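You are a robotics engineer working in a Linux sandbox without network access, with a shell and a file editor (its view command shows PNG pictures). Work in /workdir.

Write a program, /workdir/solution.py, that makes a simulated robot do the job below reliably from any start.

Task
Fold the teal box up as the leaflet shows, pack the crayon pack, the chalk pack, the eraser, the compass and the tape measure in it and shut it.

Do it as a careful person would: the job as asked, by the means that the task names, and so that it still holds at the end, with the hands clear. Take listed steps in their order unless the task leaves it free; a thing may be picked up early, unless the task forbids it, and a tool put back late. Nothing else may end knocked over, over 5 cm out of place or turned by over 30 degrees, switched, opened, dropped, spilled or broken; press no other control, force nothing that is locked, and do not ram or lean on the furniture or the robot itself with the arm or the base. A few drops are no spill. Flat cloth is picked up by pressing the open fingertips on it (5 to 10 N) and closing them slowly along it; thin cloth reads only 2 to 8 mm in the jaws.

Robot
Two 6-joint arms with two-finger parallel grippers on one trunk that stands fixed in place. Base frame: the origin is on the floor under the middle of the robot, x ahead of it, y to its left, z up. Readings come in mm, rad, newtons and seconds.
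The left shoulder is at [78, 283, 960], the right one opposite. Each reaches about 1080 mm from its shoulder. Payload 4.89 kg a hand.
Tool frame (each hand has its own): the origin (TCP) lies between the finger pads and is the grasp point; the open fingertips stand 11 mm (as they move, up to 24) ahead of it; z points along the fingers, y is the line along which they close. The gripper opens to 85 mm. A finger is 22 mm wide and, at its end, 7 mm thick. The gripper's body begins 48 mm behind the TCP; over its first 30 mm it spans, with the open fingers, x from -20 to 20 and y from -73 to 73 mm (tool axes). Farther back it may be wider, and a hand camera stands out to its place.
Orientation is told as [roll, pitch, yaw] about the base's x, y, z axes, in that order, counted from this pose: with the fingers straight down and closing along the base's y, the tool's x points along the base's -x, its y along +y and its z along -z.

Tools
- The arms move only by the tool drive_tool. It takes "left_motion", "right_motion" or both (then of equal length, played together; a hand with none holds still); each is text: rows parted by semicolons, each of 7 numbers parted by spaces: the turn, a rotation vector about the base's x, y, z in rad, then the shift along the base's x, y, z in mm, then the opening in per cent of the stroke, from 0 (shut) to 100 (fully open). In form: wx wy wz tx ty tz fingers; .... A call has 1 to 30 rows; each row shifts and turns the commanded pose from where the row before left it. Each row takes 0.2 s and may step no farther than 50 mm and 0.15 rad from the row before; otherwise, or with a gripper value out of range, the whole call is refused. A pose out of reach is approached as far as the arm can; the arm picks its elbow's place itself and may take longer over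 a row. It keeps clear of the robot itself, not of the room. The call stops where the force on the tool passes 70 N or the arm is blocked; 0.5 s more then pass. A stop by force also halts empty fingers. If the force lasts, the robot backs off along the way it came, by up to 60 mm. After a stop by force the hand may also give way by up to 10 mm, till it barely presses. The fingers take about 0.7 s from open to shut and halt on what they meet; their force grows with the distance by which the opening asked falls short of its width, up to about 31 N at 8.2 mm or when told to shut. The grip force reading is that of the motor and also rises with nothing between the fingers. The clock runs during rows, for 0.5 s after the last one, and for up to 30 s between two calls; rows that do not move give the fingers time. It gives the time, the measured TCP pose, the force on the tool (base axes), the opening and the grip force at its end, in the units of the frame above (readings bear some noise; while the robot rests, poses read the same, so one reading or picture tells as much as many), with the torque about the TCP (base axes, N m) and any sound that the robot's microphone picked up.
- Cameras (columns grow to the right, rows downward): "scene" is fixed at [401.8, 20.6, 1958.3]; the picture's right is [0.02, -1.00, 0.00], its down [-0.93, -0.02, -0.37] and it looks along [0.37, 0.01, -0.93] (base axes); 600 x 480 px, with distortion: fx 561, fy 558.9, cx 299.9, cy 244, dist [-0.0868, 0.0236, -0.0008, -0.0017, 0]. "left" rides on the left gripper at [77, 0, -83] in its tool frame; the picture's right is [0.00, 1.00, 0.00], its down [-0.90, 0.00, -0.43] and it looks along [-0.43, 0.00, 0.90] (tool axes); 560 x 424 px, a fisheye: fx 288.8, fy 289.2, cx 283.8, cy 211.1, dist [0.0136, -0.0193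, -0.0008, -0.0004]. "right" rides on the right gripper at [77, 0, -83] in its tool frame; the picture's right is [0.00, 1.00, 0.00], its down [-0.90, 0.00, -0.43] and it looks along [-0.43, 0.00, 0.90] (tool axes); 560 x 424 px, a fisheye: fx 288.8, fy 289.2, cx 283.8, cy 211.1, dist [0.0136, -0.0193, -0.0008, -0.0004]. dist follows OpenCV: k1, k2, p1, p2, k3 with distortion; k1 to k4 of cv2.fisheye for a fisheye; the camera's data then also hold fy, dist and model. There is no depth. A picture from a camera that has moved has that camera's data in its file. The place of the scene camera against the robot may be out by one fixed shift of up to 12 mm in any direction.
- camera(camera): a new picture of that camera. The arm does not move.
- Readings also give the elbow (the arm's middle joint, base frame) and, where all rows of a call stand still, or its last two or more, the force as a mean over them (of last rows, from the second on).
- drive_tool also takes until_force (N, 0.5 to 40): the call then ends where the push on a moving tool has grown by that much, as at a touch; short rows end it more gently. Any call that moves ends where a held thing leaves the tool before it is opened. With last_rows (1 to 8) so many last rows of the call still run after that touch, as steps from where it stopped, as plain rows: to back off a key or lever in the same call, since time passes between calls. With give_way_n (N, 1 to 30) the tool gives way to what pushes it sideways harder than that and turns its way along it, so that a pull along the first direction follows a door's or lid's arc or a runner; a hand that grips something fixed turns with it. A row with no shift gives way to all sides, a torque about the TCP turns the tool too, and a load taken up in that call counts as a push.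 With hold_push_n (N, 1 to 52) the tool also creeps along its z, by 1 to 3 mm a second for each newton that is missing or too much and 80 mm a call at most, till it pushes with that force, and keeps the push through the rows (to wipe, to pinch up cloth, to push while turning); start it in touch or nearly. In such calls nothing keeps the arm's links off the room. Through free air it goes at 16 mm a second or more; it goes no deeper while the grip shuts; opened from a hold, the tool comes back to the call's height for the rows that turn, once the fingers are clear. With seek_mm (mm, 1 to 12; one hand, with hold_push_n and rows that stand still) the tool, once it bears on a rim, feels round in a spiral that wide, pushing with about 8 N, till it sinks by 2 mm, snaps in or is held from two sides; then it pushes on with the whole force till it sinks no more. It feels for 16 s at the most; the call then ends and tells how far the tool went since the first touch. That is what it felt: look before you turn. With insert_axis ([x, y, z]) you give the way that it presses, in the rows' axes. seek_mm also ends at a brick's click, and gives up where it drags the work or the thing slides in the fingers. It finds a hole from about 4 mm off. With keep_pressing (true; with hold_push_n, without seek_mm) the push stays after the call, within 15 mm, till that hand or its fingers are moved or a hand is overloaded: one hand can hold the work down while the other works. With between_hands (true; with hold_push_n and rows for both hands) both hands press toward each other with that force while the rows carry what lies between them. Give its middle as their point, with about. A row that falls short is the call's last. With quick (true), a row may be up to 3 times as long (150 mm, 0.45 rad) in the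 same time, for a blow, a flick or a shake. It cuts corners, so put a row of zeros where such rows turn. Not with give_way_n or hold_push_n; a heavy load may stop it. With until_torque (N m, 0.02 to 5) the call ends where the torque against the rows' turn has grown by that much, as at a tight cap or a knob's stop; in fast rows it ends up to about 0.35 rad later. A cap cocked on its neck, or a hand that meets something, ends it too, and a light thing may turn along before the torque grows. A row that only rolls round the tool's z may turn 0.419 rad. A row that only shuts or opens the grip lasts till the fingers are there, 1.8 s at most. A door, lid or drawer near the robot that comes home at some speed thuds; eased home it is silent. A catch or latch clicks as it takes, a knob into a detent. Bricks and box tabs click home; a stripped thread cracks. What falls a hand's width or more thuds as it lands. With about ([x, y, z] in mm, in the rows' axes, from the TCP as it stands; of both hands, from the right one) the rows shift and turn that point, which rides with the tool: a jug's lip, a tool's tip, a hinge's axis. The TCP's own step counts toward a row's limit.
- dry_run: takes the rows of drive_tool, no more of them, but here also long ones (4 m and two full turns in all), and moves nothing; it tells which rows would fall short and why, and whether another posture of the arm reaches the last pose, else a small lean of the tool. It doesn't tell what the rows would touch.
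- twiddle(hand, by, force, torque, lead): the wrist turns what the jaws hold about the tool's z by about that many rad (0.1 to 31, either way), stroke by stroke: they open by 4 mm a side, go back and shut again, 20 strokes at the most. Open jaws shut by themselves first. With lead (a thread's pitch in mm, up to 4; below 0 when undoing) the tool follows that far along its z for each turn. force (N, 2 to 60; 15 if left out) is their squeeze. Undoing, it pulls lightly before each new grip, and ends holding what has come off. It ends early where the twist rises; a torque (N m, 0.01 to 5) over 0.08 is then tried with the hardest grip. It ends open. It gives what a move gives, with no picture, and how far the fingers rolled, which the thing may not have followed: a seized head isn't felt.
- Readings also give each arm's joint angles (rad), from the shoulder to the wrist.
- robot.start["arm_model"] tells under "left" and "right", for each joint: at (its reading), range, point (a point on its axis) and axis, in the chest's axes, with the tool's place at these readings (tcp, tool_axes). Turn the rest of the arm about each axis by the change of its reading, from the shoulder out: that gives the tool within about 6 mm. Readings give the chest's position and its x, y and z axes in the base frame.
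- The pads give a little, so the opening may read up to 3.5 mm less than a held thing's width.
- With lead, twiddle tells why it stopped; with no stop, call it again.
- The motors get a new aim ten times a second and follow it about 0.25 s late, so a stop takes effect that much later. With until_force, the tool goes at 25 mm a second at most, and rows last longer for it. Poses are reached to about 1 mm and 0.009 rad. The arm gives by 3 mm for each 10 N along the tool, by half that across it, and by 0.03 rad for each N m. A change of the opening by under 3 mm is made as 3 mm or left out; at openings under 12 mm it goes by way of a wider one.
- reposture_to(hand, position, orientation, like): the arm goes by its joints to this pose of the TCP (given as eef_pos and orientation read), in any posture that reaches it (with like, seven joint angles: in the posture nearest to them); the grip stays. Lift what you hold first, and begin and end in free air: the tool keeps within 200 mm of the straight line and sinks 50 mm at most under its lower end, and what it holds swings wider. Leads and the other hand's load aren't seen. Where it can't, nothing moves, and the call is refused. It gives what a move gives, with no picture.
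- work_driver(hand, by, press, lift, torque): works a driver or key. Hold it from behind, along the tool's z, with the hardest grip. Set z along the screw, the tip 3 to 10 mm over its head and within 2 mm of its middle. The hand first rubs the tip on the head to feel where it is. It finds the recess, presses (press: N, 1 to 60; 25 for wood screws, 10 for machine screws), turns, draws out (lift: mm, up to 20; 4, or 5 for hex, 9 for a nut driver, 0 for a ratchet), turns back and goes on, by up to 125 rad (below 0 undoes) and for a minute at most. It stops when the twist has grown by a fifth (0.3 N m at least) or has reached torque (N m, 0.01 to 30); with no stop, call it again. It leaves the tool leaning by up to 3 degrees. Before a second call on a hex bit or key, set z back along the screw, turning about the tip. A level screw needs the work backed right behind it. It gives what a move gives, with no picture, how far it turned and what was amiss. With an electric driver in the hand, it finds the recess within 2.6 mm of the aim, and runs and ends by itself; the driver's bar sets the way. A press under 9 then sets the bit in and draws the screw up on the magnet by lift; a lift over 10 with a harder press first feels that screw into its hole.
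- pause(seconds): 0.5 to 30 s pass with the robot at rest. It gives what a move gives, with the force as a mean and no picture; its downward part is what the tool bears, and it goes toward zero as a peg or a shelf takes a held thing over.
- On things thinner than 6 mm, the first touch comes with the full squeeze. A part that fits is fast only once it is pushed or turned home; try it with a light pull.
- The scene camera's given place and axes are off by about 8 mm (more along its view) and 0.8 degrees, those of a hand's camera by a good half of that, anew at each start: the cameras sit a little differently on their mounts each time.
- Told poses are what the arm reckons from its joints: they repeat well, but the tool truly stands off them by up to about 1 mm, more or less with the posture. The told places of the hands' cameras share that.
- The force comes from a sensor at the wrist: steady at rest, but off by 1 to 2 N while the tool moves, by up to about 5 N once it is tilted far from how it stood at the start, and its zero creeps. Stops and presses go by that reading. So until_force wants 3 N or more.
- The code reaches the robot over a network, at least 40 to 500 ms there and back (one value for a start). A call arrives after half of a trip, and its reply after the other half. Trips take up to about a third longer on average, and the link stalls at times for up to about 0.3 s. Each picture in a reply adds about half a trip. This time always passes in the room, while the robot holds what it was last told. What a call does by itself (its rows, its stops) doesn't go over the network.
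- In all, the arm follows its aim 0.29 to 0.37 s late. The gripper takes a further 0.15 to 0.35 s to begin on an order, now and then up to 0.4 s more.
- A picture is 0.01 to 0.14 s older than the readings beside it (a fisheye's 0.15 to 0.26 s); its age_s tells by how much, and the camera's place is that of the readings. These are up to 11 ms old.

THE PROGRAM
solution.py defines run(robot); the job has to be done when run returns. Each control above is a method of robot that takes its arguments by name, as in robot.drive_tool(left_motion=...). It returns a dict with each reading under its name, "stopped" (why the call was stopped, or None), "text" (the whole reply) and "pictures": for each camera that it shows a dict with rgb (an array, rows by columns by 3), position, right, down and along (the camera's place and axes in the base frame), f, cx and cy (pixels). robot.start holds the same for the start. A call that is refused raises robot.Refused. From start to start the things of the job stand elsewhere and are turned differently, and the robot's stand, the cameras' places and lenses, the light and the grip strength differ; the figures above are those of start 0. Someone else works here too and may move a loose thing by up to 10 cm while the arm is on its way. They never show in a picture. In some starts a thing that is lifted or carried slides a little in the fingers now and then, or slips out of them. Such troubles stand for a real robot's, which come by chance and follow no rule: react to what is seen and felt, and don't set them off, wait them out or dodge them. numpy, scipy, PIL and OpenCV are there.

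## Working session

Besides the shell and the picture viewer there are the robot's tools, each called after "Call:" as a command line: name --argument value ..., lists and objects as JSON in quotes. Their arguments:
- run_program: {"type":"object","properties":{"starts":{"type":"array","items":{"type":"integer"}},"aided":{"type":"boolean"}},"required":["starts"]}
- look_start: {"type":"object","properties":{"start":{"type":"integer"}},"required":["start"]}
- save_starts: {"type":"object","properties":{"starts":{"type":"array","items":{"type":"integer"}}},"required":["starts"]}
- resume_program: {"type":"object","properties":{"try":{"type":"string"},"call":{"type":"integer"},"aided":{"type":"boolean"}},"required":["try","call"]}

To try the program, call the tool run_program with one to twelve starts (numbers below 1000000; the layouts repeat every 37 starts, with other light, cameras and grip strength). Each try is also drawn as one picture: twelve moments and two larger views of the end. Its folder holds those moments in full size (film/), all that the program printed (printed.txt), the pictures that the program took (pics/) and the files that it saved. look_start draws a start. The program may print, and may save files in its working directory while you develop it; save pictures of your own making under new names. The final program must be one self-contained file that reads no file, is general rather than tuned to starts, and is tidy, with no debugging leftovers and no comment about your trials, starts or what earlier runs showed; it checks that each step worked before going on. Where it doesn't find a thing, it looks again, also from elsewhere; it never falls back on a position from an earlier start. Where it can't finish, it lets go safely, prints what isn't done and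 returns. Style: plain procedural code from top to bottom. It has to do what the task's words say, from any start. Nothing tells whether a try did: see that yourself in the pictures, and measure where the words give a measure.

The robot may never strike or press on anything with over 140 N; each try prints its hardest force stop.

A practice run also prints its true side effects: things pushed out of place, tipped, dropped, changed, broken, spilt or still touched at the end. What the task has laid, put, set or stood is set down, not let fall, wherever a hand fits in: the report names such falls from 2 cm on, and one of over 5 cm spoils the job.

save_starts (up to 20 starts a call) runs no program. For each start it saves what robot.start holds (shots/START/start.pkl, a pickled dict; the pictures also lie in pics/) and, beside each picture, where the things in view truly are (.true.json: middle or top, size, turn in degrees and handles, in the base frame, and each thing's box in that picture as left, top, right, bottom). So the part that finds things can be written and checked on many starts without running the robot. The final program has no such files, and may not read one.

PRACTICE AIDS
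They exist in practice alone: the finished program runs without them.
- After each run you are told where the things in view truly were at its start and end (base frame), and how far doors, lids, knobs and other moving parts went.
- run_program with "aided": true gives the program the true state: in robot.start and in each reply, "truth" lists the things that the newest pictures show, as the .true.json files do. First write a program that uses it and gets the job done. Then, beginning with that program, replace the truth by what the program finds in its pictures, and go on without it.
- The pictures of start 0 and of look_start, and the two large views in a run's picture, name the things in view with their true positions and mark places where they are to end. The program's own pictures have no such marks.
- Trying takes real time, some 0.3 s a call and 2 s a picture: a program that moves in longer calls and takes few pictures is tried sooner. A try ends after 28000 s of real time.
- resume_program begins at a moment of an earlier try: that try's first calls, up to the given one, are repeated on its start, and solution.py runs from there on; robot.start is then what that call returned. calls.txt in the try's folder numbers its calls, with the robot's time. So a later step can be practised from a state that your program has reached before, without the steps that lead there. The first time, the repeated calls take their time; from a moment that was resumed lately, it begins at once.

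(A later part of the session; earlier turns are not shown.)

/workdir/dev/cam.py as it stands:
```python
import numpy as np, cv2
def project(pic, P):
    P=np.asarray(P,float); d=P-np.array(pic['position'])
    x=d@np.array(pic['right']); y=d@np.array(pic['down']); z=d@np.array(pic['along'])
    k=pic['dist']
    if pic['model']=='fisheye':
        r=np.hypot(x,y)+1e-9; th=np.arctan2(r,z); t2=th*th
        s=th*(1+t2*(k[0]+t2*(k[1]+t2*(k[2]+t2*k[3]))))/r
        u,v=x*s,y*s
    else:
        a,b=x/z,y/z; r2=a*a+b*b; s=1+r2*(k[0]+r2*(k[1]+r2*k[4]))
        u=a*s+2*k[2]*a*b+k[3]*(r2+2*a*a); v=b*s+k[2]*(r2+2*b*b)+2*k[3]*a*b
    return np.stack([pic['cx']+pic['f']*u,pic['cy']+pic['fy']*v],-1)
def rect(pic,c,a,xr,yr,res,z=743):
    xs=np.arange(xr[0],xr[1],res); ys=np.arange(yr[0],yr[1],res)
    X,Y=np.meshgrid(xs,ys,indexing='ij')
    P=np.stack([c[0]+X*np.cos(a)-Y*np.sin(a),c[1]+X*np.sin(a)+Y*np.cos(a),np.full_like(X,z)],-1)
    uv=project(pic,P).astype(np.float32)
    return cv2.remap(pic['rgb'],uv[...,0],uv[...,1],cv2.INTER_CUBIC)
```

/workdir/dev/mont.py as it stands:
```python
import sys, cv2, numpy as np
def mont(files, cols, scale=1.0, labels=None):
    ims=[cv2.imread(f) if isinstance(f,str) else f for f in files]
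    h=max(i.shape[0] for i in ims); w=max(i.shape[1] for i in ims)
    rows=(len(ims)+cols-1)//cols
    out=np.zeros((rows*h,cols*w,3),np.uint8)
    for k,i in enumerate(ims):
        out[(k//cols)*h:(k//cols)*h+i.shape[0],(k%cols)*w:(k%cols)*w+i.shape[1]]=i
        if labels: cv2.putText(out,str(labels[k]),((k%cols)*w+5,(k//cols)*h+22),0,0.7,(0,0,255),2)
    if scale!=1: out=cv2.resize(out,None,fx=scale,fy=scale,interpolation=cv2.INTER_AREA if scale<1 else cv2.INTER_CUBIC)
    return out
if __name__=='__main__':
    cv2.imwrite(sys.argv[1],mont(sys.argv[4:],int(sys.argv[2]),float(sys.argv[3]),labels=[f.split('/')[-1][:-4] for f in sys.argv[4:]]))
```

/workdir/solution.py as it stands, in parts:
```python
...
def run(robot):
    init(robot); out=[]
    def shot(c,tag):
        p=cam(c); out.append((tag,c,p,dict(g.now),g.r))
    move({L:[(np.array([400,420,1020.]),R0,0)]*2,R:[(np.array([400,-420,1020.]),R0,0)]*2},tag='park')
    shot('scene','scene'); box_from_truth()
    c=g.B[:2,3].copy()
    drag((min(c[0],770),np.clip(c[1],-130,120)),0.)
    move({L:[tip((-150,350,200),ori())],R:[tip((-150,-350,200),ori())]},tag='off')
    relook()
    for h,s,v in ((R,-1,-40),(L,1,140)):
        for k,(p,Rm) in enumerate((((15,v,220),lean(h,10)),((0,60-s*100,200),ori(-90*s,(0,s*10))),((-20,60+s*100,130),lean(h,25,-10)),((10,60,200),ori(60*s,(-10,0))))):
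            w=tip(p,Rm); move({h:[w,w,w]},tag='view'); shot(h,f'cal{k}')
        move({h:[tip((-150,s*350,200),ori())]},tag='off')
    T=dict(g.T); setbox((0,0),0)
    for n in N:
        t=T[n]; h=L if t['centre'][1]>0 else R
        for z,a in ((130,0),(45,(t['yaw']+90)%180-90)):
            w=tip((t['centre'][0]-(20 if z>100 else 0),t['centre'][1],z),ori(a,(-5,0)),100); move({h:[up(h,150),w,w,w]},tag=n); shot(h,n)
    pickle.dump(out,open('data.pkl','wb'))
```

Call:
run_program --starts '[0,10,17,25]' --aided true

```text
start 0: the program crashed; ended at 3 s after 1 calls; force stops 0; side effects: none; picture: runs/043_start0/film.png
truly, at the start (base frame, mm): teal box middle [842.0, 27.0, 741.0], turned 31.0 degrees; crayon pack middle [929.0, 495.0, 749.0], turned 7.0 degrees; teal box inside top [841.0, 29.0, 743.0], turned 31.0 degrees; chalk pack middle [896.0, 356.0, 750.0], turned 9.0 degrees; eraser middle [905.0, -220.0, 748.0], turned -157.0 degrees; compass middle [943.0, -292.0, 748.0], turned 55.0 degrees; tape measure middle [814.0, -341.0, 749.0], turned 179.0 degrees; teal box lid flap middle [695.0, 274.0, 741.0], turned to 0.0 degrees (shut 90.0, open 0.0); teal box right lid wing middle [839.0, 258.0, 741.0], turned to 0.0 degrees (shut 90.0, open 0.0); teal box lid middle [741.0, 196.0, 741.0], turned to -0.0 degrees (shut 90.0, open 0.0); teal box left lid wing middle [641.0, 139.0, 741.0], turned to 0.0 degrees (shut 90.0, open 0.0); teal box right back ear middle [898.0, 178.0, 741.0], turned to 0.0 degrees (shut 90.0, open 0.0); teal box back wall middle [790.0, 114.0, 741.0], turned to -0.0 degrees (shut 90.0, open 0.0); teal box left back ear middle [683.0, 49.0, 741.0], turned to 0.0 degrees (shut 90.0, open 0.0)
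truly, at the end (base frame, mm): teal box middle [842.0, 27.0, 741.0], turned 31.0 degrees; crayon pack middle [929.0, 495.0, 749.0], turned 7.0 degrees; teal box inside top [841.0, 29.0, 743.0], turned 31.0 degrees; chalk pack middle [896.0, 356.0, 750.0], turned 9.0 degrees; eraser middle [905.0, -220.0, 748.0], turned -157.0 degrees; compass middle [943.0, -292.0, 748.0], turned 55.0 degrees; tape measure middle [814.0, -341.0, 749.0], turned 179.0 degrees; teal box lid flap middle [695.0, 274.0, 741.0], turned to 0.0 degrees (shut 90.0, open 0.0)
truly, parts that move: teal box lid flap turns from 90 (shut) to 0 (open) degrees: 0 at the start, 0 to 0 on the way, 0 at the end; teal box right lid wing turns from 90 (shut) to 0 (open) degrees: 0 at the start, 0 to 0 on the way, 0 at the end; teal box lid turns from 90 (shut) to 0 (open) degrees: -0 at the start, -0 to -0 on the way, -0 at the end; teal box left lid wing turns from 90 (shut) to 0 (open) degrees: 0 at the start, 0 to 0 on the way, 0 at the end; teal box right back ear turns from 90 (shut) to 0 (open) degrees: 0 at the start, 0 to 0 on the way, 0 at the end; teal box back wall turns from 90 (shut) to 0 (open) degrees: -0 at the start, -0 to -0 on the way, -0 at the end; teal box left back ear turns from 90 (shut) to 0 (open) degrees: 0 at the start, 0 to 0 on the way, 0 at the end
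Traceback (most recent call last):
  File "solution.py", line 9, in run
    move({L:[(np.array([400,420,1020.]),R0,0)]*2,R:[(np.array([400,-420,1020.]),R0,0)]*2},tag='park')
    ~~~~^^^^^^^^^^^^^^^^^^^^^^^^^^^^^^^^^^^^^^^^^^^^^^^^^^^^^^^^^^^^^^^^^^^^^^^^^^^^^^^^^^^^^^^^^^^^^
  File "/workdir/dev/lib.py", line 62, in move
    print(f"[{g.r['clock']:.0f}] {tag}",*[f"{h[0]}: p{tobox(pose(h)[0])} e{pose(h)[0]-g.cmd[h][0]} F{g.B[:3,:3].T@force(h)} o{g.r[h+'_opening']}" for h in ways],angles(),boxtxt(),*[x[:110].replace('the force on the tool changed by as much as was asked; the commanded pose now lies on the row','UF')[:90] for x in short])
                                                      ~~~~~^^^^^^^^^^^^
  File "/workdir/dev/lib.py", line 76, in tobox
    def tobox(p): return g.B[:3,:3].T@(np.asarray(p)-g.B[:3,3])
                         ^^^
AttributeError: 'G' object has no attribute 'B'

start 10: the program crashed; ended at 2 s after 1 calls; force stops 0; side effects: none; picture: runs/043_start10/film.png
truly, at the start (base frame, mm): teal box middle [833.0, 74.0, 741.0], turned 21.0 degrees; crayon pack middle [871.0, 562.0, 749.0], turned 162.0 degrees; teal box inside top [832.0, 76.0, 743.0], turned 21.0 degrees; chalk pack middle [881.0, 440.0, 750.0], turned 7.0 degrees; eraser middle [706.0, -174.0, 748.0], turned 123.0 degrees; compass middle [877.0, -382.0, 748.0], turned 99.0 degrees; tape measure middle [899.0, -176.0, 749.0], turned 72.0 degrees; teal box left front ear middle [751.0, -66.0, 741.0], turned to -0.0 degrees (shut 90.0, open 0.0); teal box left side middle [715.0, 30.0, 741.0], turned to 0.0 degrees (shut 90.0, open 0.0); teal box left back ear middle [680.0, 123.0, 741.0], turned to 0.0 degrees (shut 90.0, open 0.0); teal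 box wall top middle [878.0, -46.0, 741.0], turned to -0.0 degrees (shut 90.0, open 0.0); teal box inner wall middle [887.0, -71.0, 741.0], turned to -0.0 degrees (shut 90.0, open 0.0); teal box front wall middle [868.0, -20.0, 741.0], turned to -0.0 degrees (shut 90.0, open 0.0)
truly, at the end (base frame, mm): teal box middle [833.0, 74.0, 741.0], turned 21.0 degrees; crayon pack middle [871.0, 562.0, 749.0], turned 162.0 degrees; teal box inside top [832.0, 76.0, 743.0], turned 21.0 degrees; chalk pack middle [881.0, 440.0, 750.0], turned 7.0 degrees; eraser middle [706.0, -174.0, 748.0], turned 123.0 degrees; compass middle [877.0, -382.0, 748.0], turned 99.0 degrees; tape measure middle [899.0, -176.0, 749.0], turned 72.0 degrees; teal box left lid wing middle [654.0, 220.0, 741.0], turned to 0.0 degrees (shut 90.0, open 0.0); teal box lid flap middle [731.0, 343.0, 741.0], turned to 0.0 degrees (shut 90.0, open 0.0)
truly, parts that move: teal box left front ear turns from 90 (shut) to 0 (open) degrees: -0 at the start, -0 to -0 on the way, -0 at the end; teal box left side turns from 90 (shut) to 0 (open) degrees: 0 at the start, 0 to 0 on the way, 0 at the end; teal box left back ear turns from 90 (shut) to 0 (open) degrees: 0 at the start, 0 to 0 on the way, 0 at the end; teal box wall top turns from 90 (shut) to 0 (open) degrees: -0 at the start, -0 to -0 on the way, -0 at the end; teal box inner wall turns from 90 (shut) to 0 (open) degrees: -0 at the start, -0 to -0 on the way, -0 at the end; teal box front wall turns from 90 (shut) to 0 (open) degrees: -0 at the start, -0 to -0 on the way, -0 at the end; teal box left lid wing turns from 90 (shut) to 0 (open) degrees: 0 at the start, 0 to 0 on the way, 0 at the end; teal box lid flap turns from 90 (shut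) to 0 (open) degrees: 0 at the start, 0 to 0 on the way, 0 at the end
Traceback (most recent call last):
  File "solution.py", line 9, in run
    move({L:[(np.array([400,420,1020.]),R0,0)]*2,R:[(np.array([400,-420,1020.]),R0,0)]*2},tag='park')
    ~~~~^^^^^^^^^^^^^^^^^^^^^^^^^^^^^^^^^^^^^^^^^^^^^^^^^^^^^^^^^^^^^^^^^^^^^^^^^^^^^^^^^^^^^^^^^^^^^
  File "/workdir/dev/lib.py", line 62, in move
    print(f"[{g.r['clock']:.0f}] {tag}",*[f"{h[0]}: p{tobox(pose(h)[0])} e{pose(h)[0]-g.cmd[h][0]} F{g.B[:3,:3].T@force(h)} o{g.r[h+'_opening']}" for h in ways],angles(),boxtxt(),*[x[:110].replace('the force on the tool changed by as much as was asked; the commanded pose now lies on the row','UF')[:90] for x in short])
                                                      ~~~~~^^^^^^^^^^^^
  File "/workdir/dev/lib.py", line 76, in tobox
    def tobox(p): return g.B[:3,:3].T@(np.asarray(p)-g.B[:3,3])
                         ^^^
AttributeError: 'G' object has no attribute 'B'

start 17: the program crashed; ended at 3 s after 1 calls; force stops 0; side effects: none; picture: runs/043_start17/film.png
truly, at the start (base frame, mm): teal box middle [825.0, -159.0, 741.0], turned 18.0 degrees; crayon pack middle [790.0, 380.0, 749.0], turned -155.0 degrees; teal box inside top [824.0, -158.0, 743.0], turned 18.0 degrees; chalk pack middle [837.0, 260.0, 750.0], turned -77.0 degrees; eraser middle [700.0, -374.0, 748.0], turned 106.0 degrees; compass middle [921.0, -453.0, 748.0], turned 88.0 degrees; tape measure middle [954.0, -344.0, 749.0], turned 161.0 degrees; teal box lid flap middle [735.0, 114.0, 741.0], turned to 0.0 degrees (shut 90.0, open 0.0); teal box left lid wing middle [653.0, -6.0, 741.0], turned to 0.0 degrees (shut 90.0, open 0.0); teal box lid middle [763.0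, 27.0, 741.0], turned to 0.0 degrees (shut 90.0, open 0.0); teal box left front ear middle [737.0, -296.0, 741.0], turned to -0.0 degrees (shut 90.0, open 0.0); teal box left side middle [705.0, -198.0, 741.0], turned to 0.0 degrees (shut 90.0, open 0.0); teal box left back ear middle [674.0, -103.0, 741.0], turned to 0.0 degrees (shut 90.0, open 0.0); teal box right lid wing middle [872.0, 66.0, 741.0], turned to 0.0 degrees (shut 90.0, open 0.0); teal box back wall middle [793.0, -64.0, 741.0], turned to -0.0 degrees (shut 90.0, open 0.0)
truly, at the end (base frame, mm): teal box middle [825.0, -159.0, 741.0], turned 18.0 degrees; crayon pack middle [790.0, 380.0, 749.0], turned -155.0 degrees; teal box inside top [824.0, -158.0, 743.0], turned 18.0 degrees; chalk pack middle [837.0, 260.0, 750.0], turned -77.0 degrees; eraser middle [700.0, -374.0, 748.0], turned 106.0 degrees; compass middle [921.0, -453.0, 748.0], turned 88.0 degrees; tape measure middle [954.0, -344.0, 749.0], turned 161.0 degrees
truly, parts that move: teal box lid flap turns from 90 (shut) to 0 (open) degrees: 0 at the start, 0 to 0 on the way, 0 at the end; teal box left lid wing turns from 90 (shut) to 0 (open) degrees: 0 at the start, 0 to 0 on the way, 0 at the end; teal box lid turns from 90 (shut) to 0 (open) degrees: 0 at the start, 0 to 0 on the way, 0 at the end; teal box left front ear turns from 90 (shut) to 0 (open) degrees: -0 at the start, -0 to -0 on the way, -0 at the end; teal box left side turns from 90 (shut) to 0 (open) degrees: 0 at the start, 0 to 0 on the way, 0 at the end; teal box left back ear turns from 90 (shut) to 0 (open) degrees: 0 at the start, 0 to 0 on the way, 0 at the end; teal box right lid wing turns from 90 (shut) to 0 (open) degrees: 0 at the start, 0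 to 0 on the way, 0 at the end; teal box back wall turns from 90 (shut) to 0 (open) degrees: -0 at the start, -0 to -0 on the way, -0 at the end
Traceback (most recent call last):
  File "solution.py", line 9, in run
    move({L:[(np.array([400,420,1020.]),R0,0)]*2,R:[(np.array([400,-420,1020.]),R0,0)]*2},tag='park')
    ~~~~^^^^^^^^^^^^^^^^^^^^^^^^^^^^^^^^^^^^^^^^^^^^^^^^^^^^^^^^^^^^^^^^^^^^^^^^^^^^^^^^^^^^^^^^^^^^^
  File "/workdir/dev/lib.py", line 62, in move
    print(f"[{g.r['clock']:.0f}] {tag}",*[f"{h[0]}: p{tobox(pose(h)[0])} e{pose(h)[0]-g.cmd[h][0]} F{g.B[:3,:3].T@force(h)} o{g.r[h+'_opening']}" for h in ways],angles(),boxtxt(),*[x[:110].replace('the force on the tool changed by as much as was asked; the commanded pose now lies on the row','UF')[:90] for x in short])
                                                      ~~~~~^^^^^^^^^^^^
  File "/workdir/dev/lib.py", line 76, in tobox
    def tobox(p): return g.B[:3,:3].T@(np.asarray(p)-g.B[:3,3])
                         ^^^
AttributeError: 'G' object has no attribute 'B'

start 25: the program crashed; ended at 3 s after 1 calls; force stops 0; side effects: none; picture: runs/043_start25/film.png
truly, at the start (base frame, mm): teal box middle [801.0, -75.0, 741.0], turned -9.0 degrees; crayon pack middle [853.0, 316.0, 749.0], turned -6.0 degrees; teal box inside top [801.0, -73.0, 743.0], turned -9.0 degrees; chalk pack middle [717.0, 275.0, 750.0], turned -79.0 degrees; eraser middle [840.0, -519.0, 748.0], turned -164.0 degrees; compass middle [829.0, -389.0, 748.0], turned -156.0 degrees; tape measure middle [684.0, -358.0, 749.0], turned -6.0 degrees; teal box inner wall middle [776.0, -228.0, 741.0], turned to -0.0 degrees (shut 90.0, open 0.0); teal box left front ear middle [661.0, -156.0, 741.0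], turned to -0.0 degrees (shut 90.0, open 0.0); teal box wall top middle [781.0, -201.0, 741.0], turned to -0.0 degrees (shut 90.0, open 0.0); teal box front wall middle [785.0, -174.0, 741.0], turned to -0.0 degrees (shut 90.0, open 0.0); teal box left lid wing middle [719.0, 140.0, 741.0], turned to 0.0 degrees (shut 90.0, open 0.0); teal box left back ear middle [693.0, 44.0, 741.0], turned to 0.0 degrees (shut 90.0, open 0.0); teal box left side middle [677.0, -55.0, 741.0], turned to 0.0 degrees (shut 90.0, open 0.0); teal box right front ear middle [909.0, -196.0, 741.0], turned to -0.0 degrees (shut 90.0, open 0.0); teal box lid middle [832.0, 119.0, 741.0], turned to 0.0 degrees (shut 90.0, open 0.0)
truly, at the end (base frame, mm): teal box middle [801.0, -75.0, 741.0], turned -9.0 degrees; crayon pack middle [853.0, 316.0, 749.0], turned -6.0 degrees; teal box inside top [801.0, -73.0, 743.0], turned -9.0 degrees; chalk pack middle [717.0, 275.0, 750.0], turned -79.0 degrees; eraser middle [840.0, -519.0, 748.0], turned -164.0 degrees; compass middle [829.0, -389.0, 748.0], turned -156.0 degrees; tape measure middle [684.0, -358.0, 749.0], turned -6.0 degrees
truly, parts that move: teal box inner wall turns from 90 (shut) to 0 (open) degrees: -0 at the start, -0 to -0 on the way, -0 at the end; teal box left front ear turns from 90 (shut) to 0 (open) degrees: -0 at the start, -0 to -0 on the way, -0 at the end; teal box wall top turns from 90 (shut) to 0 (open) degrees: -0 at the start, -0 to -0 on the way, -0 at the end; teal box front wall turns from 90 (shut) to 0 (open) degrees: -0 at the start, -0 to -0 on the way, -0 at the end; teal box left lid wing turns from 90 (shut) to 0 (open) degrees: 0 at the start, 0 to 0 on the way, 0 at the end; teal box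 left back ear turns from 90 (shut) to 0 (open) degrees: 0 at the start, 0 to 0 on the way, 0 at the end; teal box left side turns from 90 (shut) to 0 (open) degrees: 0 at the start, 0 to 0 on the way, 0 at the end; teal box right front ear turns from 90 (shut) to 0 (open) degrees: -0 at the start, -0 to -0 on the way, -0 at the end
Traceback (most recent call last):
  File "solution.py", line 9, in run
    move({L:[(np.array([400,420,1020.]),R0,0)]*2,R:[(np.array([400,-420,1020.]),R0,0)]*2},tag='park')
    ~~~~^^^^^^^^^^^^^^^^^^^^^^^^^^^^^^^^^^^^^^^^^^^^^^^^^^^^^^^^^^^^^^^^^^^^^^^^^^^^^^^^^^^^^^^^^^^^^
  File "/workdir/dev/lib.py", line 62, in move
    print(f"[{g.r['clock']:.0f}] {tag}",*[f"{h[0]}: p{tobox(pose(h)[0])} e{pose(h)[0]-g.cmd[h][0]} F{g.B[:3,:3].T@force(h)} o{g.r[h+'_opening']}" for h in ways],angles(),boxtxt(),*[x[:110].replace('the force on the tool changed by as much as was asked; the commanded pose now lies on the row','UF')[:90] for x in short])
                                                      ~~~~~^^^^^^^^^^^^
  File "/workdir/dev/lib.py", line 76, in tobox
    def tobox(p): return g.B[:3,:3].T@(np.asarray(p)-g.B[:3,3])
                         ^^^
AttributeError: 'G' object has no attribute 'B'
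```

```bash
cd /workdir; ls runs | tail -4; cat runs/*start0/log.txt | cut -c1-200
```

```text
043_start0
043_start10
043_start17
043_start25cat: 'runs/*start0/log.txt': No such file or directory
```

```bash
cd /workdir; sed -i 's/init(robot); out=\[\]/init(robot); out=[]; setbox((0,0),0)/' solution.py
```

```text
(no output)
```

Call:
run_program --starts '[0,10,17,30]' --aided true

```text
start 0: the program ran to its end; ended at 77 s after 45 calls; force stops 0; side effects: none; picture: runs/044_start0/film.png
truly, at the start (base frame, mm): teal box middle [842.0, 27.0, 741.0], turned 31.0 degrees; crayon pack middle [929.0, 495.0, 749.0], turned 7.0 degrees; teal box inside top [841.0, 29.0, 743.0], turned 31.0 degrees; chalk pack middle [896.0, 356.0, 750.0], turned 9.0 degrees; eraser middle [905.0, -220.0, 748.0], turned -157.0 degrees; compass middle [943.0, -292.0, 748.0], turned 55.0 degrees; tape measure middle [814.0, -341.0, 749.0], turned 179.0 degrees; teal box lid flap middle [695.0, 274.0, 741.0], turned to 0.0 degrees (shut 90.0, open 0.0); teal box right lid wing middle [839.0, 258.0, 741.0], turned to 0.0 degrees (shut 90.0, open 0.0); teal box lid middle [741.0, 196.0, 741.0], turned to -0.0 degrees (shut 90.0, open 0.0); teal box left lid wing middle [641.0, 139.0, 741.0], turned to 0.0 degrees (shut 90.0, open 0.0); teal box right back ear middle [898.0, 178.0, 741.0], turned to 0.0 degrees (shut 90.0, open 0.0); teal box back wall middle [790.0, 114.0, 741.0], turned to -0.0 degrees (shut 90.0, open 0.0); teal box left back ear middle [683.0, 49.0, 741.0], turned to 0.0 degrees (shut 90.0, open 0.0)
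truly, at the end (base frame, mm): teal box middle [831.0, 30.0, 741.0], turned 21.0 degrees; crayon pack middle [929.0, 495.0, 749.0], turned 7.0 degrees; teal box inside top [830.0, 32.0, 743.0], turned 21.0 degrees; chalk pack middle [896.0, 356.0, 750.0], turned 9.0 degrees; eraser middle [905.0, -220.0, 748.0], turned -157.0 degrees; compass middle [943.0, -292.0, 748.0], turned 55.0 degrees; tape measure middle [814.0, -341.0, 749.0], turned 179.0 degrees; teal box right lid wing middle [865.0, 258.0, 742.0], turned to 0.1 degrees (shut 90.0, open 0.0); teal box lid flap middle [726.0, 297.0, 742.0], turned to 0.1 degrees (shut 90.0, open 0.0); teal box right back ear middle [911.0, 169.0, 742.0], turned to 0.1 degrees (shut 90.0, open 0.0); teal box lid middle [759.0, 213.0, 741.0], turned to -0.0 degrees (shut 90.0, open 0.0); teal box left front ear middle [751.0, -111.0, 742.0], turned to 0.0 degrees (shut 90.0, open 0.0); teal box inner wall middle [888.0, -114.0, 742.0], turned to -0.0 degrees (shut 90.0, open 0.0); teal box back wall middle [794.0, 124.0, 742.0], turned to 0.0 degrees (shut 90.0, open 0.0); teal box wall top middle [878.0, -89.0, 742.0], turned to 0.0 degrees (shut 90.0, open 0.0); box leaflet middle [1173.0, 352.0, 873.0], turned -88.0 degrees
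truly, parts that move: teal box lid flap turns from 90 (shut) to 0 (open) degrees: 0 at the start, 0 to 0.1 on the way, 0.1 at the end; teal box right lid wing turns from 90 (shut) to 0 (open) degrees: 0 at the start, 0 to 0.1 on the way, 0.1 at the end; teal box lid turns from 90 (shut) to 0 (open) degrees: -0 at the start, -0 to -0 on the way, -0 at the end; teal box left lid wing turns from 90 (shut) to 0 (open) degrees: 0 at the start, 0 to 0 on the way, 0 at the end; teal box right back ear turns from 90 (shut) to 0 (open) degrees: 0 at the start, 0 to 0.1 on the way, 0.1 at the end; teal box back wall turns from 90 (shut) to 0 (open) degrees: -0 at the start, -0 to -0 on the way, 0 at the end; teal box left back ear turns from 90 (shut) to 0 (open) degrees: 0 at the start, 0 to 0 on the way, 0 at the end; teal box front wall turns from 90 (shut) to 0 (open) degrees: 0 at the start, 0 to 0 on the way, 0 at the end

start 10: the program ran to its end; ended at 72 s after 45 calls; force stops 0; side effects: none; picture: runs/044_start10/film.png
truly, at the start (base frame, mm): teal box middle [833.0, 74.0, 741.0], turned 21.0 degrees; crayon pack middle [871.0, 562.0, 749.0], turned 162.0 degrees; teal box inside top [832.0, 76.0, 743.0], turned 21.0 degrees; chalk pack middle [881.0, 440.0, 750.0], turned 7.0 degrees; eraser middle [706.0, -174.0, 748.0], turned 123.0 degrees; compass middle [877.0, -382.0, 748.0], turned 99.0 degrees; tape measure middle [899.0, -176.0, 749.0], turned 72.0 degrees; teal box left front ear middle [751.0, -66.0, 741.0], turned to -0.0 degrees (shut 90.0, open 0.0); teal box left side middle [715.0, 30.0, 741.0], turned to 0.0 degrees (shut 90.0, open 0.0); teal box left back ear middle [680.0, 123.0, 741.0], turned to 0.0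 degrees (shut 90.0, open 0.0); teal box wall top middle [878.0, -46.0, 741.0], turned to -0.0 degrees (shut 90.0, open 0.0); teal box inner wall middle [887.0, -71.0, 741.0], turned to -0.0 degrees (shut 90.0, open 0.0); teal box front wall middle [868.0, -20.0, 741.0], turned to -0.0 degrees (shut 90.0, open 0.0)
truly, at the end (base frame, mm): teal box middle [817.0, 76.0, 742.0], turned 15.0 degrees; crayon pack middle [871.0, 562.0, 749.0], turned 162.0 degrees; teal box inside top [817.0, 77.0, 743.0], turned 15.0 degrees; chalk pack middle [881.0, 440.0, 750.0], turned 7.0 degrees; eraser middle [739.0, -263.0, 748.0], turned 121.0 degrees; compass middle [877.0, -382.0, 748.0], turned 99.0 degrees; tape measure middle [899.0, -176.0, 749.0], turned 72.0 degrees; teal box inner wall middle [857.0, -74.0, 742.0], turned to -0.0 degrees (shut 90.0, open 0.0); teal box wall top middle [850.0, -48.0, 742.0], turned to -0.0 degrees (shut 90.0, open 0.0); teal box right lid wing middle [877.0, 298.0, 742.0], turned to 0.1 degrees (shut 90.0, open 0.0); teal box lid flap middle [743.0, 353.0, 742.0], turned to 0.1 degrees (shut 90.0, open 0.0); teal box front wall middle [843.0, -22.0, 742.0], turned to 0.0 degrees (shut 90.0, open 0.0); teal box right front ear middle [965.0, 9.0, 742.0], turned to 0.0 degrees (shut 90.0, open 0.0); teal box lid middle [767.0, 265.0, 742.0], turned to -0.0 degrees (shut 90.0, open 0.0); teal box left front ear middle [722.0, -56.0, 742.0], turned to 0.0 degrees (shut 90.0, open 0.0); ticket book leaflet middle [1113.0, -125.0, 873.0], turned 90.0 degrees
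truly, parts that move: teal box left front ear turns from 90 (shut) to 0 (open) degrees: -0 at the start, -0 to -0 on the way, 0 at the end; teal box left side turns from 90 (shut) to 0 (open) degrees: 0 at the start, 0 to 0 on the way, 0 at the end; teal box left back ear turns from 90 (shut) to 0 (open) degrees: 0 at the start, 0 to 0 on the way, 0 at the end; teal box wall top turns from 90 (shut) to 0 (open) degrees: -0 at the start, -0 to -0 on the way, -0 at the end; teal box inner wall turns from 90 (shut) to 0 (open) degrees: -0 at the start, -0 to -0 on the way, -0 at the end; teal box front wall turns from 90 (shut) to 0 (open) degrees: -0 at the start, -0 to -0 on the way, 0 at the end; teal box left lid wing turns from 90 (shut) to 0 (open) degrees: 0 at the start, 0 to 0.1 on the way, 0.1 at the end; teal box lid flap turns from 90 (shut) to 0 (open) degrees: 0 at the start, 0 to 0.1 on the way, 0.1 at the end

start 17: the program ran to its end; ended at 75 s after 45 calls; force stops 0; side effects: none; picture: runs/044_start17/film.png
truly, at the start (base frame, mm): teal box middle [825.0, -159.0, 741.0], turned 18.0 degrees; crayon pack middle [790.0, 380.0, 749.0], turned -155.0 degrees; teal box inside top [824.0, -158.0, 743.0], turned 18.0 degrees; chalk pack middle [837.0, 260.0, 750.0], turned -77.0 degrees; eraser middle [700.0, -374.0, 748.0], turned 106.0 degrees; compass middle [921.0, -453.0, 748.0], turned 88.0 degrees; tape measure middle [954.0, -344.0, 749.0], turned 161.0 degrees; teal box lid flap middle [735.0, 114.0, 741.0], turned to 0.0 degrees (shut 90.0, open 0.0); teal box left lid wing middle [653.0, -6.0, 741.0], turned to 0.0 degrees (shut 90.0, open 0.0); teal box lid middle [763.0, 27.0, 741.0], turned to 0.0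 degrees (shut 90.0, open 0.0); teal box left front ear middle [737.0, -296.0, 741.0], turned to -0.0 degrees (shut 90.0, open 0.0); teal box left side middle [705.0, -198.0, 741.0], turned to 0.0 degrees (shut 90.0, open 0.0); teal box left back ear middle [674.0, -103.0, 741.0], turned to 0.0 degrees (shut 90.0, open 0.0); teal box right lid wing middle [872.0, 66.0, 741.0], turned to 0.0 degrees (shut 90.0, open 0.0); teal box back wall middle [793.0, -64.0, 741.0], turned to -0.0 degrees (shut 90.0, open 0.0)
truly, at the end (base frame, mm): teal box middle [797.0, -140.0, 742.0], turned 9.0 degrees; crayon pack middle [790.0, 380.0, 749.0], turned -155.0 degrees; teal box inside top [797.0, -139.0, 743.0], turned 9.0 degrees; chalk pack middle [837.0, 260.0, 750.0], turned -77.0 degrees; eraser middle [700.0, -374.0, 748.0], turned 106.0 degrees; compass middle [921.0, -453.0, 748.0], turned 88.0 degrees; tape measure middle [954.0, -344.0, 749.0], turned 161.0 degrees; teal box right front ear middle [937.0, -222.0, 742.0], turned to 0.0 degrees (shut 90.0, open 0.0); teal box inner wall middle [821.0, -294.0, 742.0], turned to -0.0 degrees (shut 90.0, open 0.0); teal box lid flap middle [751.0, 143.0, 742.0], turned to 0.1 degrees (shut 90.0, open 0.0); teal box wall top middle [817.0, -267.0, 742.0], turned to -0.0 degrees (shut 90.0, open 0.0); teal box front wall middle [813.0, -240.0, 742.0], turned to 0.0 degrees (shut 90.0, open 0.0); ticket book leaflet middle [1113.0, -275.0, 873.0], turned 90.0 degrees; teal box right lid wing middle [879.0, 75.0, 742.0], turned to 0.4 degrees (shut 90.0, open 0.0); teal box lid middle [766.0, 53.0, 741.0], turned to 0.0 degrees (shut 90.0, open 0.0); teal box right side middle [921.0, -121.0, 742.0], turned to 0.2 degrees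 (shut 90.0, open 0.0)
truly, parts that move: teal box lid flap turns from 90 (shut) to 0 (open) degrees: 0 at the start, 0 to 0.1 on the way, 0.1 at the end; teal box left lid wing turns from 90 (shut) to 0 (open) degrees: 0 at the start, 0 to 0.2 on the way, 0.2 at the end; teal box lid turns from 90 (shut) to 0 (open) degrees: 0 at the start, 0 to 0 on the way, 0 at the end; teal box left front ear turns from 90 (shut) to 0 (open) degrees: -0 at the start, -0 to -0 on the way, 0 at the end; teal box left side turns from 90 (shut) to 0 (open) degrees: 0 at the start, 0 to 0.1 on the way, 0.1 at the end; teal box left back ear turns from 90 (shut) to 0 (open) degrees: 0 at the start, 0 to 0.1 on the way, 0.1 at the end; teal box right lid wing turns from 90 (shut) to 0 (open) degrees: 0 at the start, 0 to 0.4 on the way, 0.4 at the end; teal box back wall turns from 90 (shut) to 0 (open) degrees: -0 at the start, -0 to -0 on the way, -0 at the end

start 30: the program ran to its end; ended at 78 s after 45 calls; force stops 0; side effects: none; picture: runs/044_start30/film.png
truly, at the start (base frame, mm): teal box middle [814.0, 27.0, 741.0], turned -9.0 degrees; crayon pack middle [920.0, 521.0, 749.0], turned 121.0 degrees; teal box inside top [814.0, 28.0, 743.0], turned -9.0 degrees; chalk pack middle [877.0, 370.0, 750.0], turned 177.0 degrees; eraser middle [709.0, -222.0, 748.0], turned -34.0 degrees; compass middle [944.0, -231.0, 748.0], turned -59.0 degrees; tape measure middle [847.0, -272.0, 749.0], turned 98.0 degrees; teal box left lid wing middle [731.0, 242.0, 741.0], turned to 0.0 degrees (shut 90.0, open 0.0); teal box left back ear middle [706.0, 146.0, 741.0], turned to 0.0 degrees (shut 90.0, open 0.0); teal box lid middle [845.0, 221.0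, 741.0], turned to 0.0 degrees (shut 90.0, open 0.0); teal box lid flap middle [859.0, 311.0, 741.0], turned to 0.0 degrees (shut 90.0, open 0.0); teal box left side middle [690.0, 47.0, 741.0], turned to 0.0 degrees (shut 90.0, open 0.0); teal box back wall middle [830.0, 126.0, 741.0], turned to -0.0 degrees (shut 90.0, open 0.0)
truly, at the end (base frame, mm): teal box middle [787.0, 27.0, 741.0], turned -7.0 degrees; crayon pack middle [920.0, 521.0, 749.0], turned 121.0 degrees; teal box inside top [787.0, 29.0, 743.0], turned -7.0 degrees; chalk pack middle [877.0, 370.0, 750.0], turned 177.0 degrees; eraser middle [709.0, -222.0, 748.0], turned -34.0 degrees; compass middle [944.0, -231.0, 748.0], turned -59.0 degrees; tape measure middle [847.0, -272.0, 749.0], turned 98.0 degrees; teal box lid flap middle [823.0, 312.0, 742.0], turned to 0.1 degrees (shut 90.0, open 0.0); teal box lid middle [811.0, 222.0, 741.0], turned to 0.0 degrees (shut 90.0, open 0.0); teal box inner wall middle [768.0, -127.0, 742.0], turned to -0.0 degrees (shut 90.0, open 0.0); teal box right lid wing middle [926.0, 211.0, 742.0], turned to 0.1 degrees (shut 90.0, open 0.0); teal box wall top middle [772.0, -100.0, 742.0], turned to -0.0 degrees (shut 90.0, open 0.0); teal box right front ear middle [899.0, -90.0, 742.0], turned to 0.0 degrees (shut 90.0, open 0.0); teal box front wall middle [775.0, -73.0, 742.0], turned to 0.0 degrees (shut 90.0, open 0.0); teal box left lid wing middle [697.0, 239.0, 742.0], turned to 0.1 degrees (shut 90.0, open 0.0); box leaflet middle [1119.0, 302.0, 873.0], turned -92.0 degrees
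truly, parts that move: teal box left lid wing turns from 90 (shut) to 0 (open) degrees: 0 at the start, 0 to 0.1 on the way, 0.1 at the end; teal box left back ear turns from 90 (shut) to 0 (open) degrees: 0 at the start, 0 to 0 on the way, 0 at the end; teal box lid turns from 90 (shut) to 0 (open) degrees: 0 at the start, 0 to 0 on the way, 0 at the end; teal box lid flap turns from 90 (shut) to 0 (open) degrees: 0 at the start, 0 to 0.1 on the way, 0.1 at the end; teal box left side turns from 90 (shut) to 0 (open) degrees: 0 at the start, 0 to 0 on the way, 0 at the end; teal box back wall turns from 90 (shut) to 0 (open) degrees: -0 at the start, -0 to -0 on the way, 0 at the end; teal box front wall turns from 90 (shut) to 0 (open) degrees: 0 at the start, 0 to 0 on the way, 0 at the end; teal box wall top turns from 90 (shut) to 0 (open) degrees: -0 at the start, -0 to -0 on the way, -0 at the end
```

```bash
cd /workdir; ls runs | tail -4; cat runs/044_start0/log.txt | cut -c1-200
```

```text
044_start0
044_start10
044_start17
044_start30
[3] park l: p[400.3 419.3 279.4] e[ 0.3 -0.7 -0.6] F[0.4 0.2 0.2] o0.0 r: p[ 400.5 -419.   280.4] e[0.5 1.  0.4] F[-0.1  0.2  0.4] o0.0  box [842.0, 27.0, 741.0] 31.0 t0
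box [841.2  28.7] 30.801738661161163 9
[8] dragdown l: p[  0.6 222.7  26.3] e[ 0.8 -0.3  1.2] F[-1.5  0.2  3.7] o0.0 r: p[ -0.1 -48.6  26.1] e[ 0.1 -0.3  1. ] F[-0.1  0.4  2.2] o0.0  box [842.0, 27.0, 741.0] 31.0 t0
[11] dragged l: p[  0.5 223.3  26.3] e[ 0.5 -0.1  1.2] F[-3.2 -1.2  4. ] o0.0 r: p[  0.6 -48.8  26.1] e[ 0.6 -0.4  1. ] F[1.3 0.3 1.1] o0.0  box [831.0, 30.0, 741.0] 21.0 t0
[15] off l: p[-149.3  350.2  223.9] e[ 0.7  0.2 -0.6] F[-0.7 -0.4 -0.2] o0.0 r: p[-150.2 -350.5  223.9] e[-0.2 -0.5 -0.6] F[-0.7  0.4  0.2] o0.0  box [831.0, 30.0, 741.0] 21.0 t0
box [830.2  31.6] 21.456811389045047 11
[18] view r: p[  1.7 -51.1 242.5] e[0. 0. 0.] F[-0.3  0.1 -0.7] o0.0  box [831.0, 30.0, 741.0] 21.0 t0 right hand out of reach, approached as far as the arm can: row 9 (row 9: joint 3 at its en
[20] view r: p[ -0.9  25.6 235.3] e[0. 0. 0.] F[-0.1  0.1 -1. ] o0.0  box [831.0, 30.0, 741.0] 21.0 t0 right hand out of reach, approached as far as the arm can: row 5 (row 5: joint 3 at its en
[23] view r: p[-24.2 -50.6 152. ] e[ 0.  -0.3  0.2] F[-0.3  0.6 -1.8] o0.0  box [831.0, 30.0, 741.0] 21.0 t0
[26] view r: p[  5.3  60.3 224.1] e[-0.5  0.1 -0. ] F[ 0.4  0.4 -1. ] o0.0  box [831.0, 30.0, 741.0] 21.0 t0
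[30] off r: p[-150.1 -349.8  223.9] e[-0.1  0.2 -0.6] F[-0.4  0.9  0.4] o0.0  box [831.0, 30.0, 741.0] 21.0 t0
[33] view l: p[ 15.  143.1 243.7] e[ 0.4 -1.1 -0.4] F[-0.6 -0.3  0.2] o0.0  box [831.0, 30.0, 741.0] 21.0 t0
[37] view l: p[  0.1 -36.2 223.8] e[ 0.2 -0.4 -0.3] F[-0.8 -0.1  0.5] o0.0  box [831.0, 30.0, 741.0] 21.0 t0
[41] view l: p[-25.2 169.2 151.7] e[-0.6 -1.4 -0.1] F[-1.1 -1.3  0.1] o0.0  box [831.0, 30.0, 741.0] 21.0 t0
[44] view l: p[  5.3  58.8 223.4] e[-0.  -1.3 -0.7] F[-0.6  0.3  0.3] o0.0  box [831.0, 30.0, 741.0] 21.0 t0
[47] off l: p[-151.2  348.7  223.4] e[-0.7 -1.6 -1.1] F[-0.3 -0.1  0.2] o0.0  box [831.0, 30.0, 741.0] 21.0 t0
[50] crayon pack l: p[907.2 493.  139.6] e[-0.8 -2.  -1.4] F[-0.1 -0.4  0.2] o85.0  box [831.0, 30.0, 741.0] 21.0 t0
[53] crayon pack l: p[927.5 493.3  54.7] e[-0.5 -1.7 -1.3] F[-0.3 -0.2  0.3] o85.0  box [831.0, 30.0, 741.0] 21.0 t0
[56] chalk pack l: p[874.8 354.  139.4] e[-0.2 -2.  -1.6] F[-0.3  0.   0.1] o85.0  box [831.0, 30.0, 741.0] 21.0 t0
[59] chalk pack l: p[894.5 354.3  54.7] e[-0.5 -1.7 -1.3] F[-0.1  0.1  0.1] o85.0  box [831.0, 30.0, 741.0] 21.0 t0
[62] eraser r: p[ 884.2 -220.3  140.9] e[ 0.2 -0.3 -0.1] F[-0.6  0.3 -0.9] o85.0  box [831.0, 30.0, 741.0] 21.0 t0
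[64] eraser r: p[ 904.4 -220.6   55.5] e[ 0.4 -0.6 -0.5] F[-0.3  0.1 -0.5] o85.0  box [831.0, 30.0, 741.0] 21.0 t0
[67] compass r: p[ 921.7 -292.8  140.4] e[-0.3 -0.8 -0.6] F[-0.3  0.7 -0.6] o85.0  box [831.0, 30.0, 741.0] 21.0 t0
[71] compass r: p[ 942.8 -292.7   55.3] e[ 0.8 -0.7 -0.7] F[-0.5 -0.3 -0.9] o85.0  box [831.0, 30.0, 741.0] 21.0 t0
[74] tape measure r: p[ 793.  -341.7  140.7] e[-0.  -0.7 -0.3] F[-0.2  1.  -0.7] o85.0  box [831.0, 30.0, 741.0] 21.0 t0
[77] tape measure r: p[ 813.6 -341.7   55.3] e[ 0.6 -0.7 -0.7] F[-0.5  0.  -0.2] o85.0  box [831.0, 30.0, 741.0] 21.0 t0
```

```bash
cd /workdir; python3 - <<'E'
import sys; sys.path.insert(0,'dev')
import cv2,pickle,numpy as np
from mont import mont
from cam import project
ims=[];names=[]
for s in (0,10,17,30):
    d=pickle.load(open(f'runs/044_start{s}/data.pkl','rb'))
    ims.append(d[0][2]['rgb'][...,::-1].copy())
cv2.imwrite('v/a.png',mont(ims,2,1,['0','10','17','30']))
ims=[]
for s in (0,10,17,30):
    d=pickle.load(open(f'runs/044_start{s}/data.pkl','rb'))
    for k in (10,12,14,16,18):
        tag,c,p,T,r=d[k]
        ims.append(p['rgb'][70:330,130:430,::-1].copy())
cv2.imwrite('v/b.png',mont(ims,5,1,['']*20))
E
```

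```text
(no output)
```

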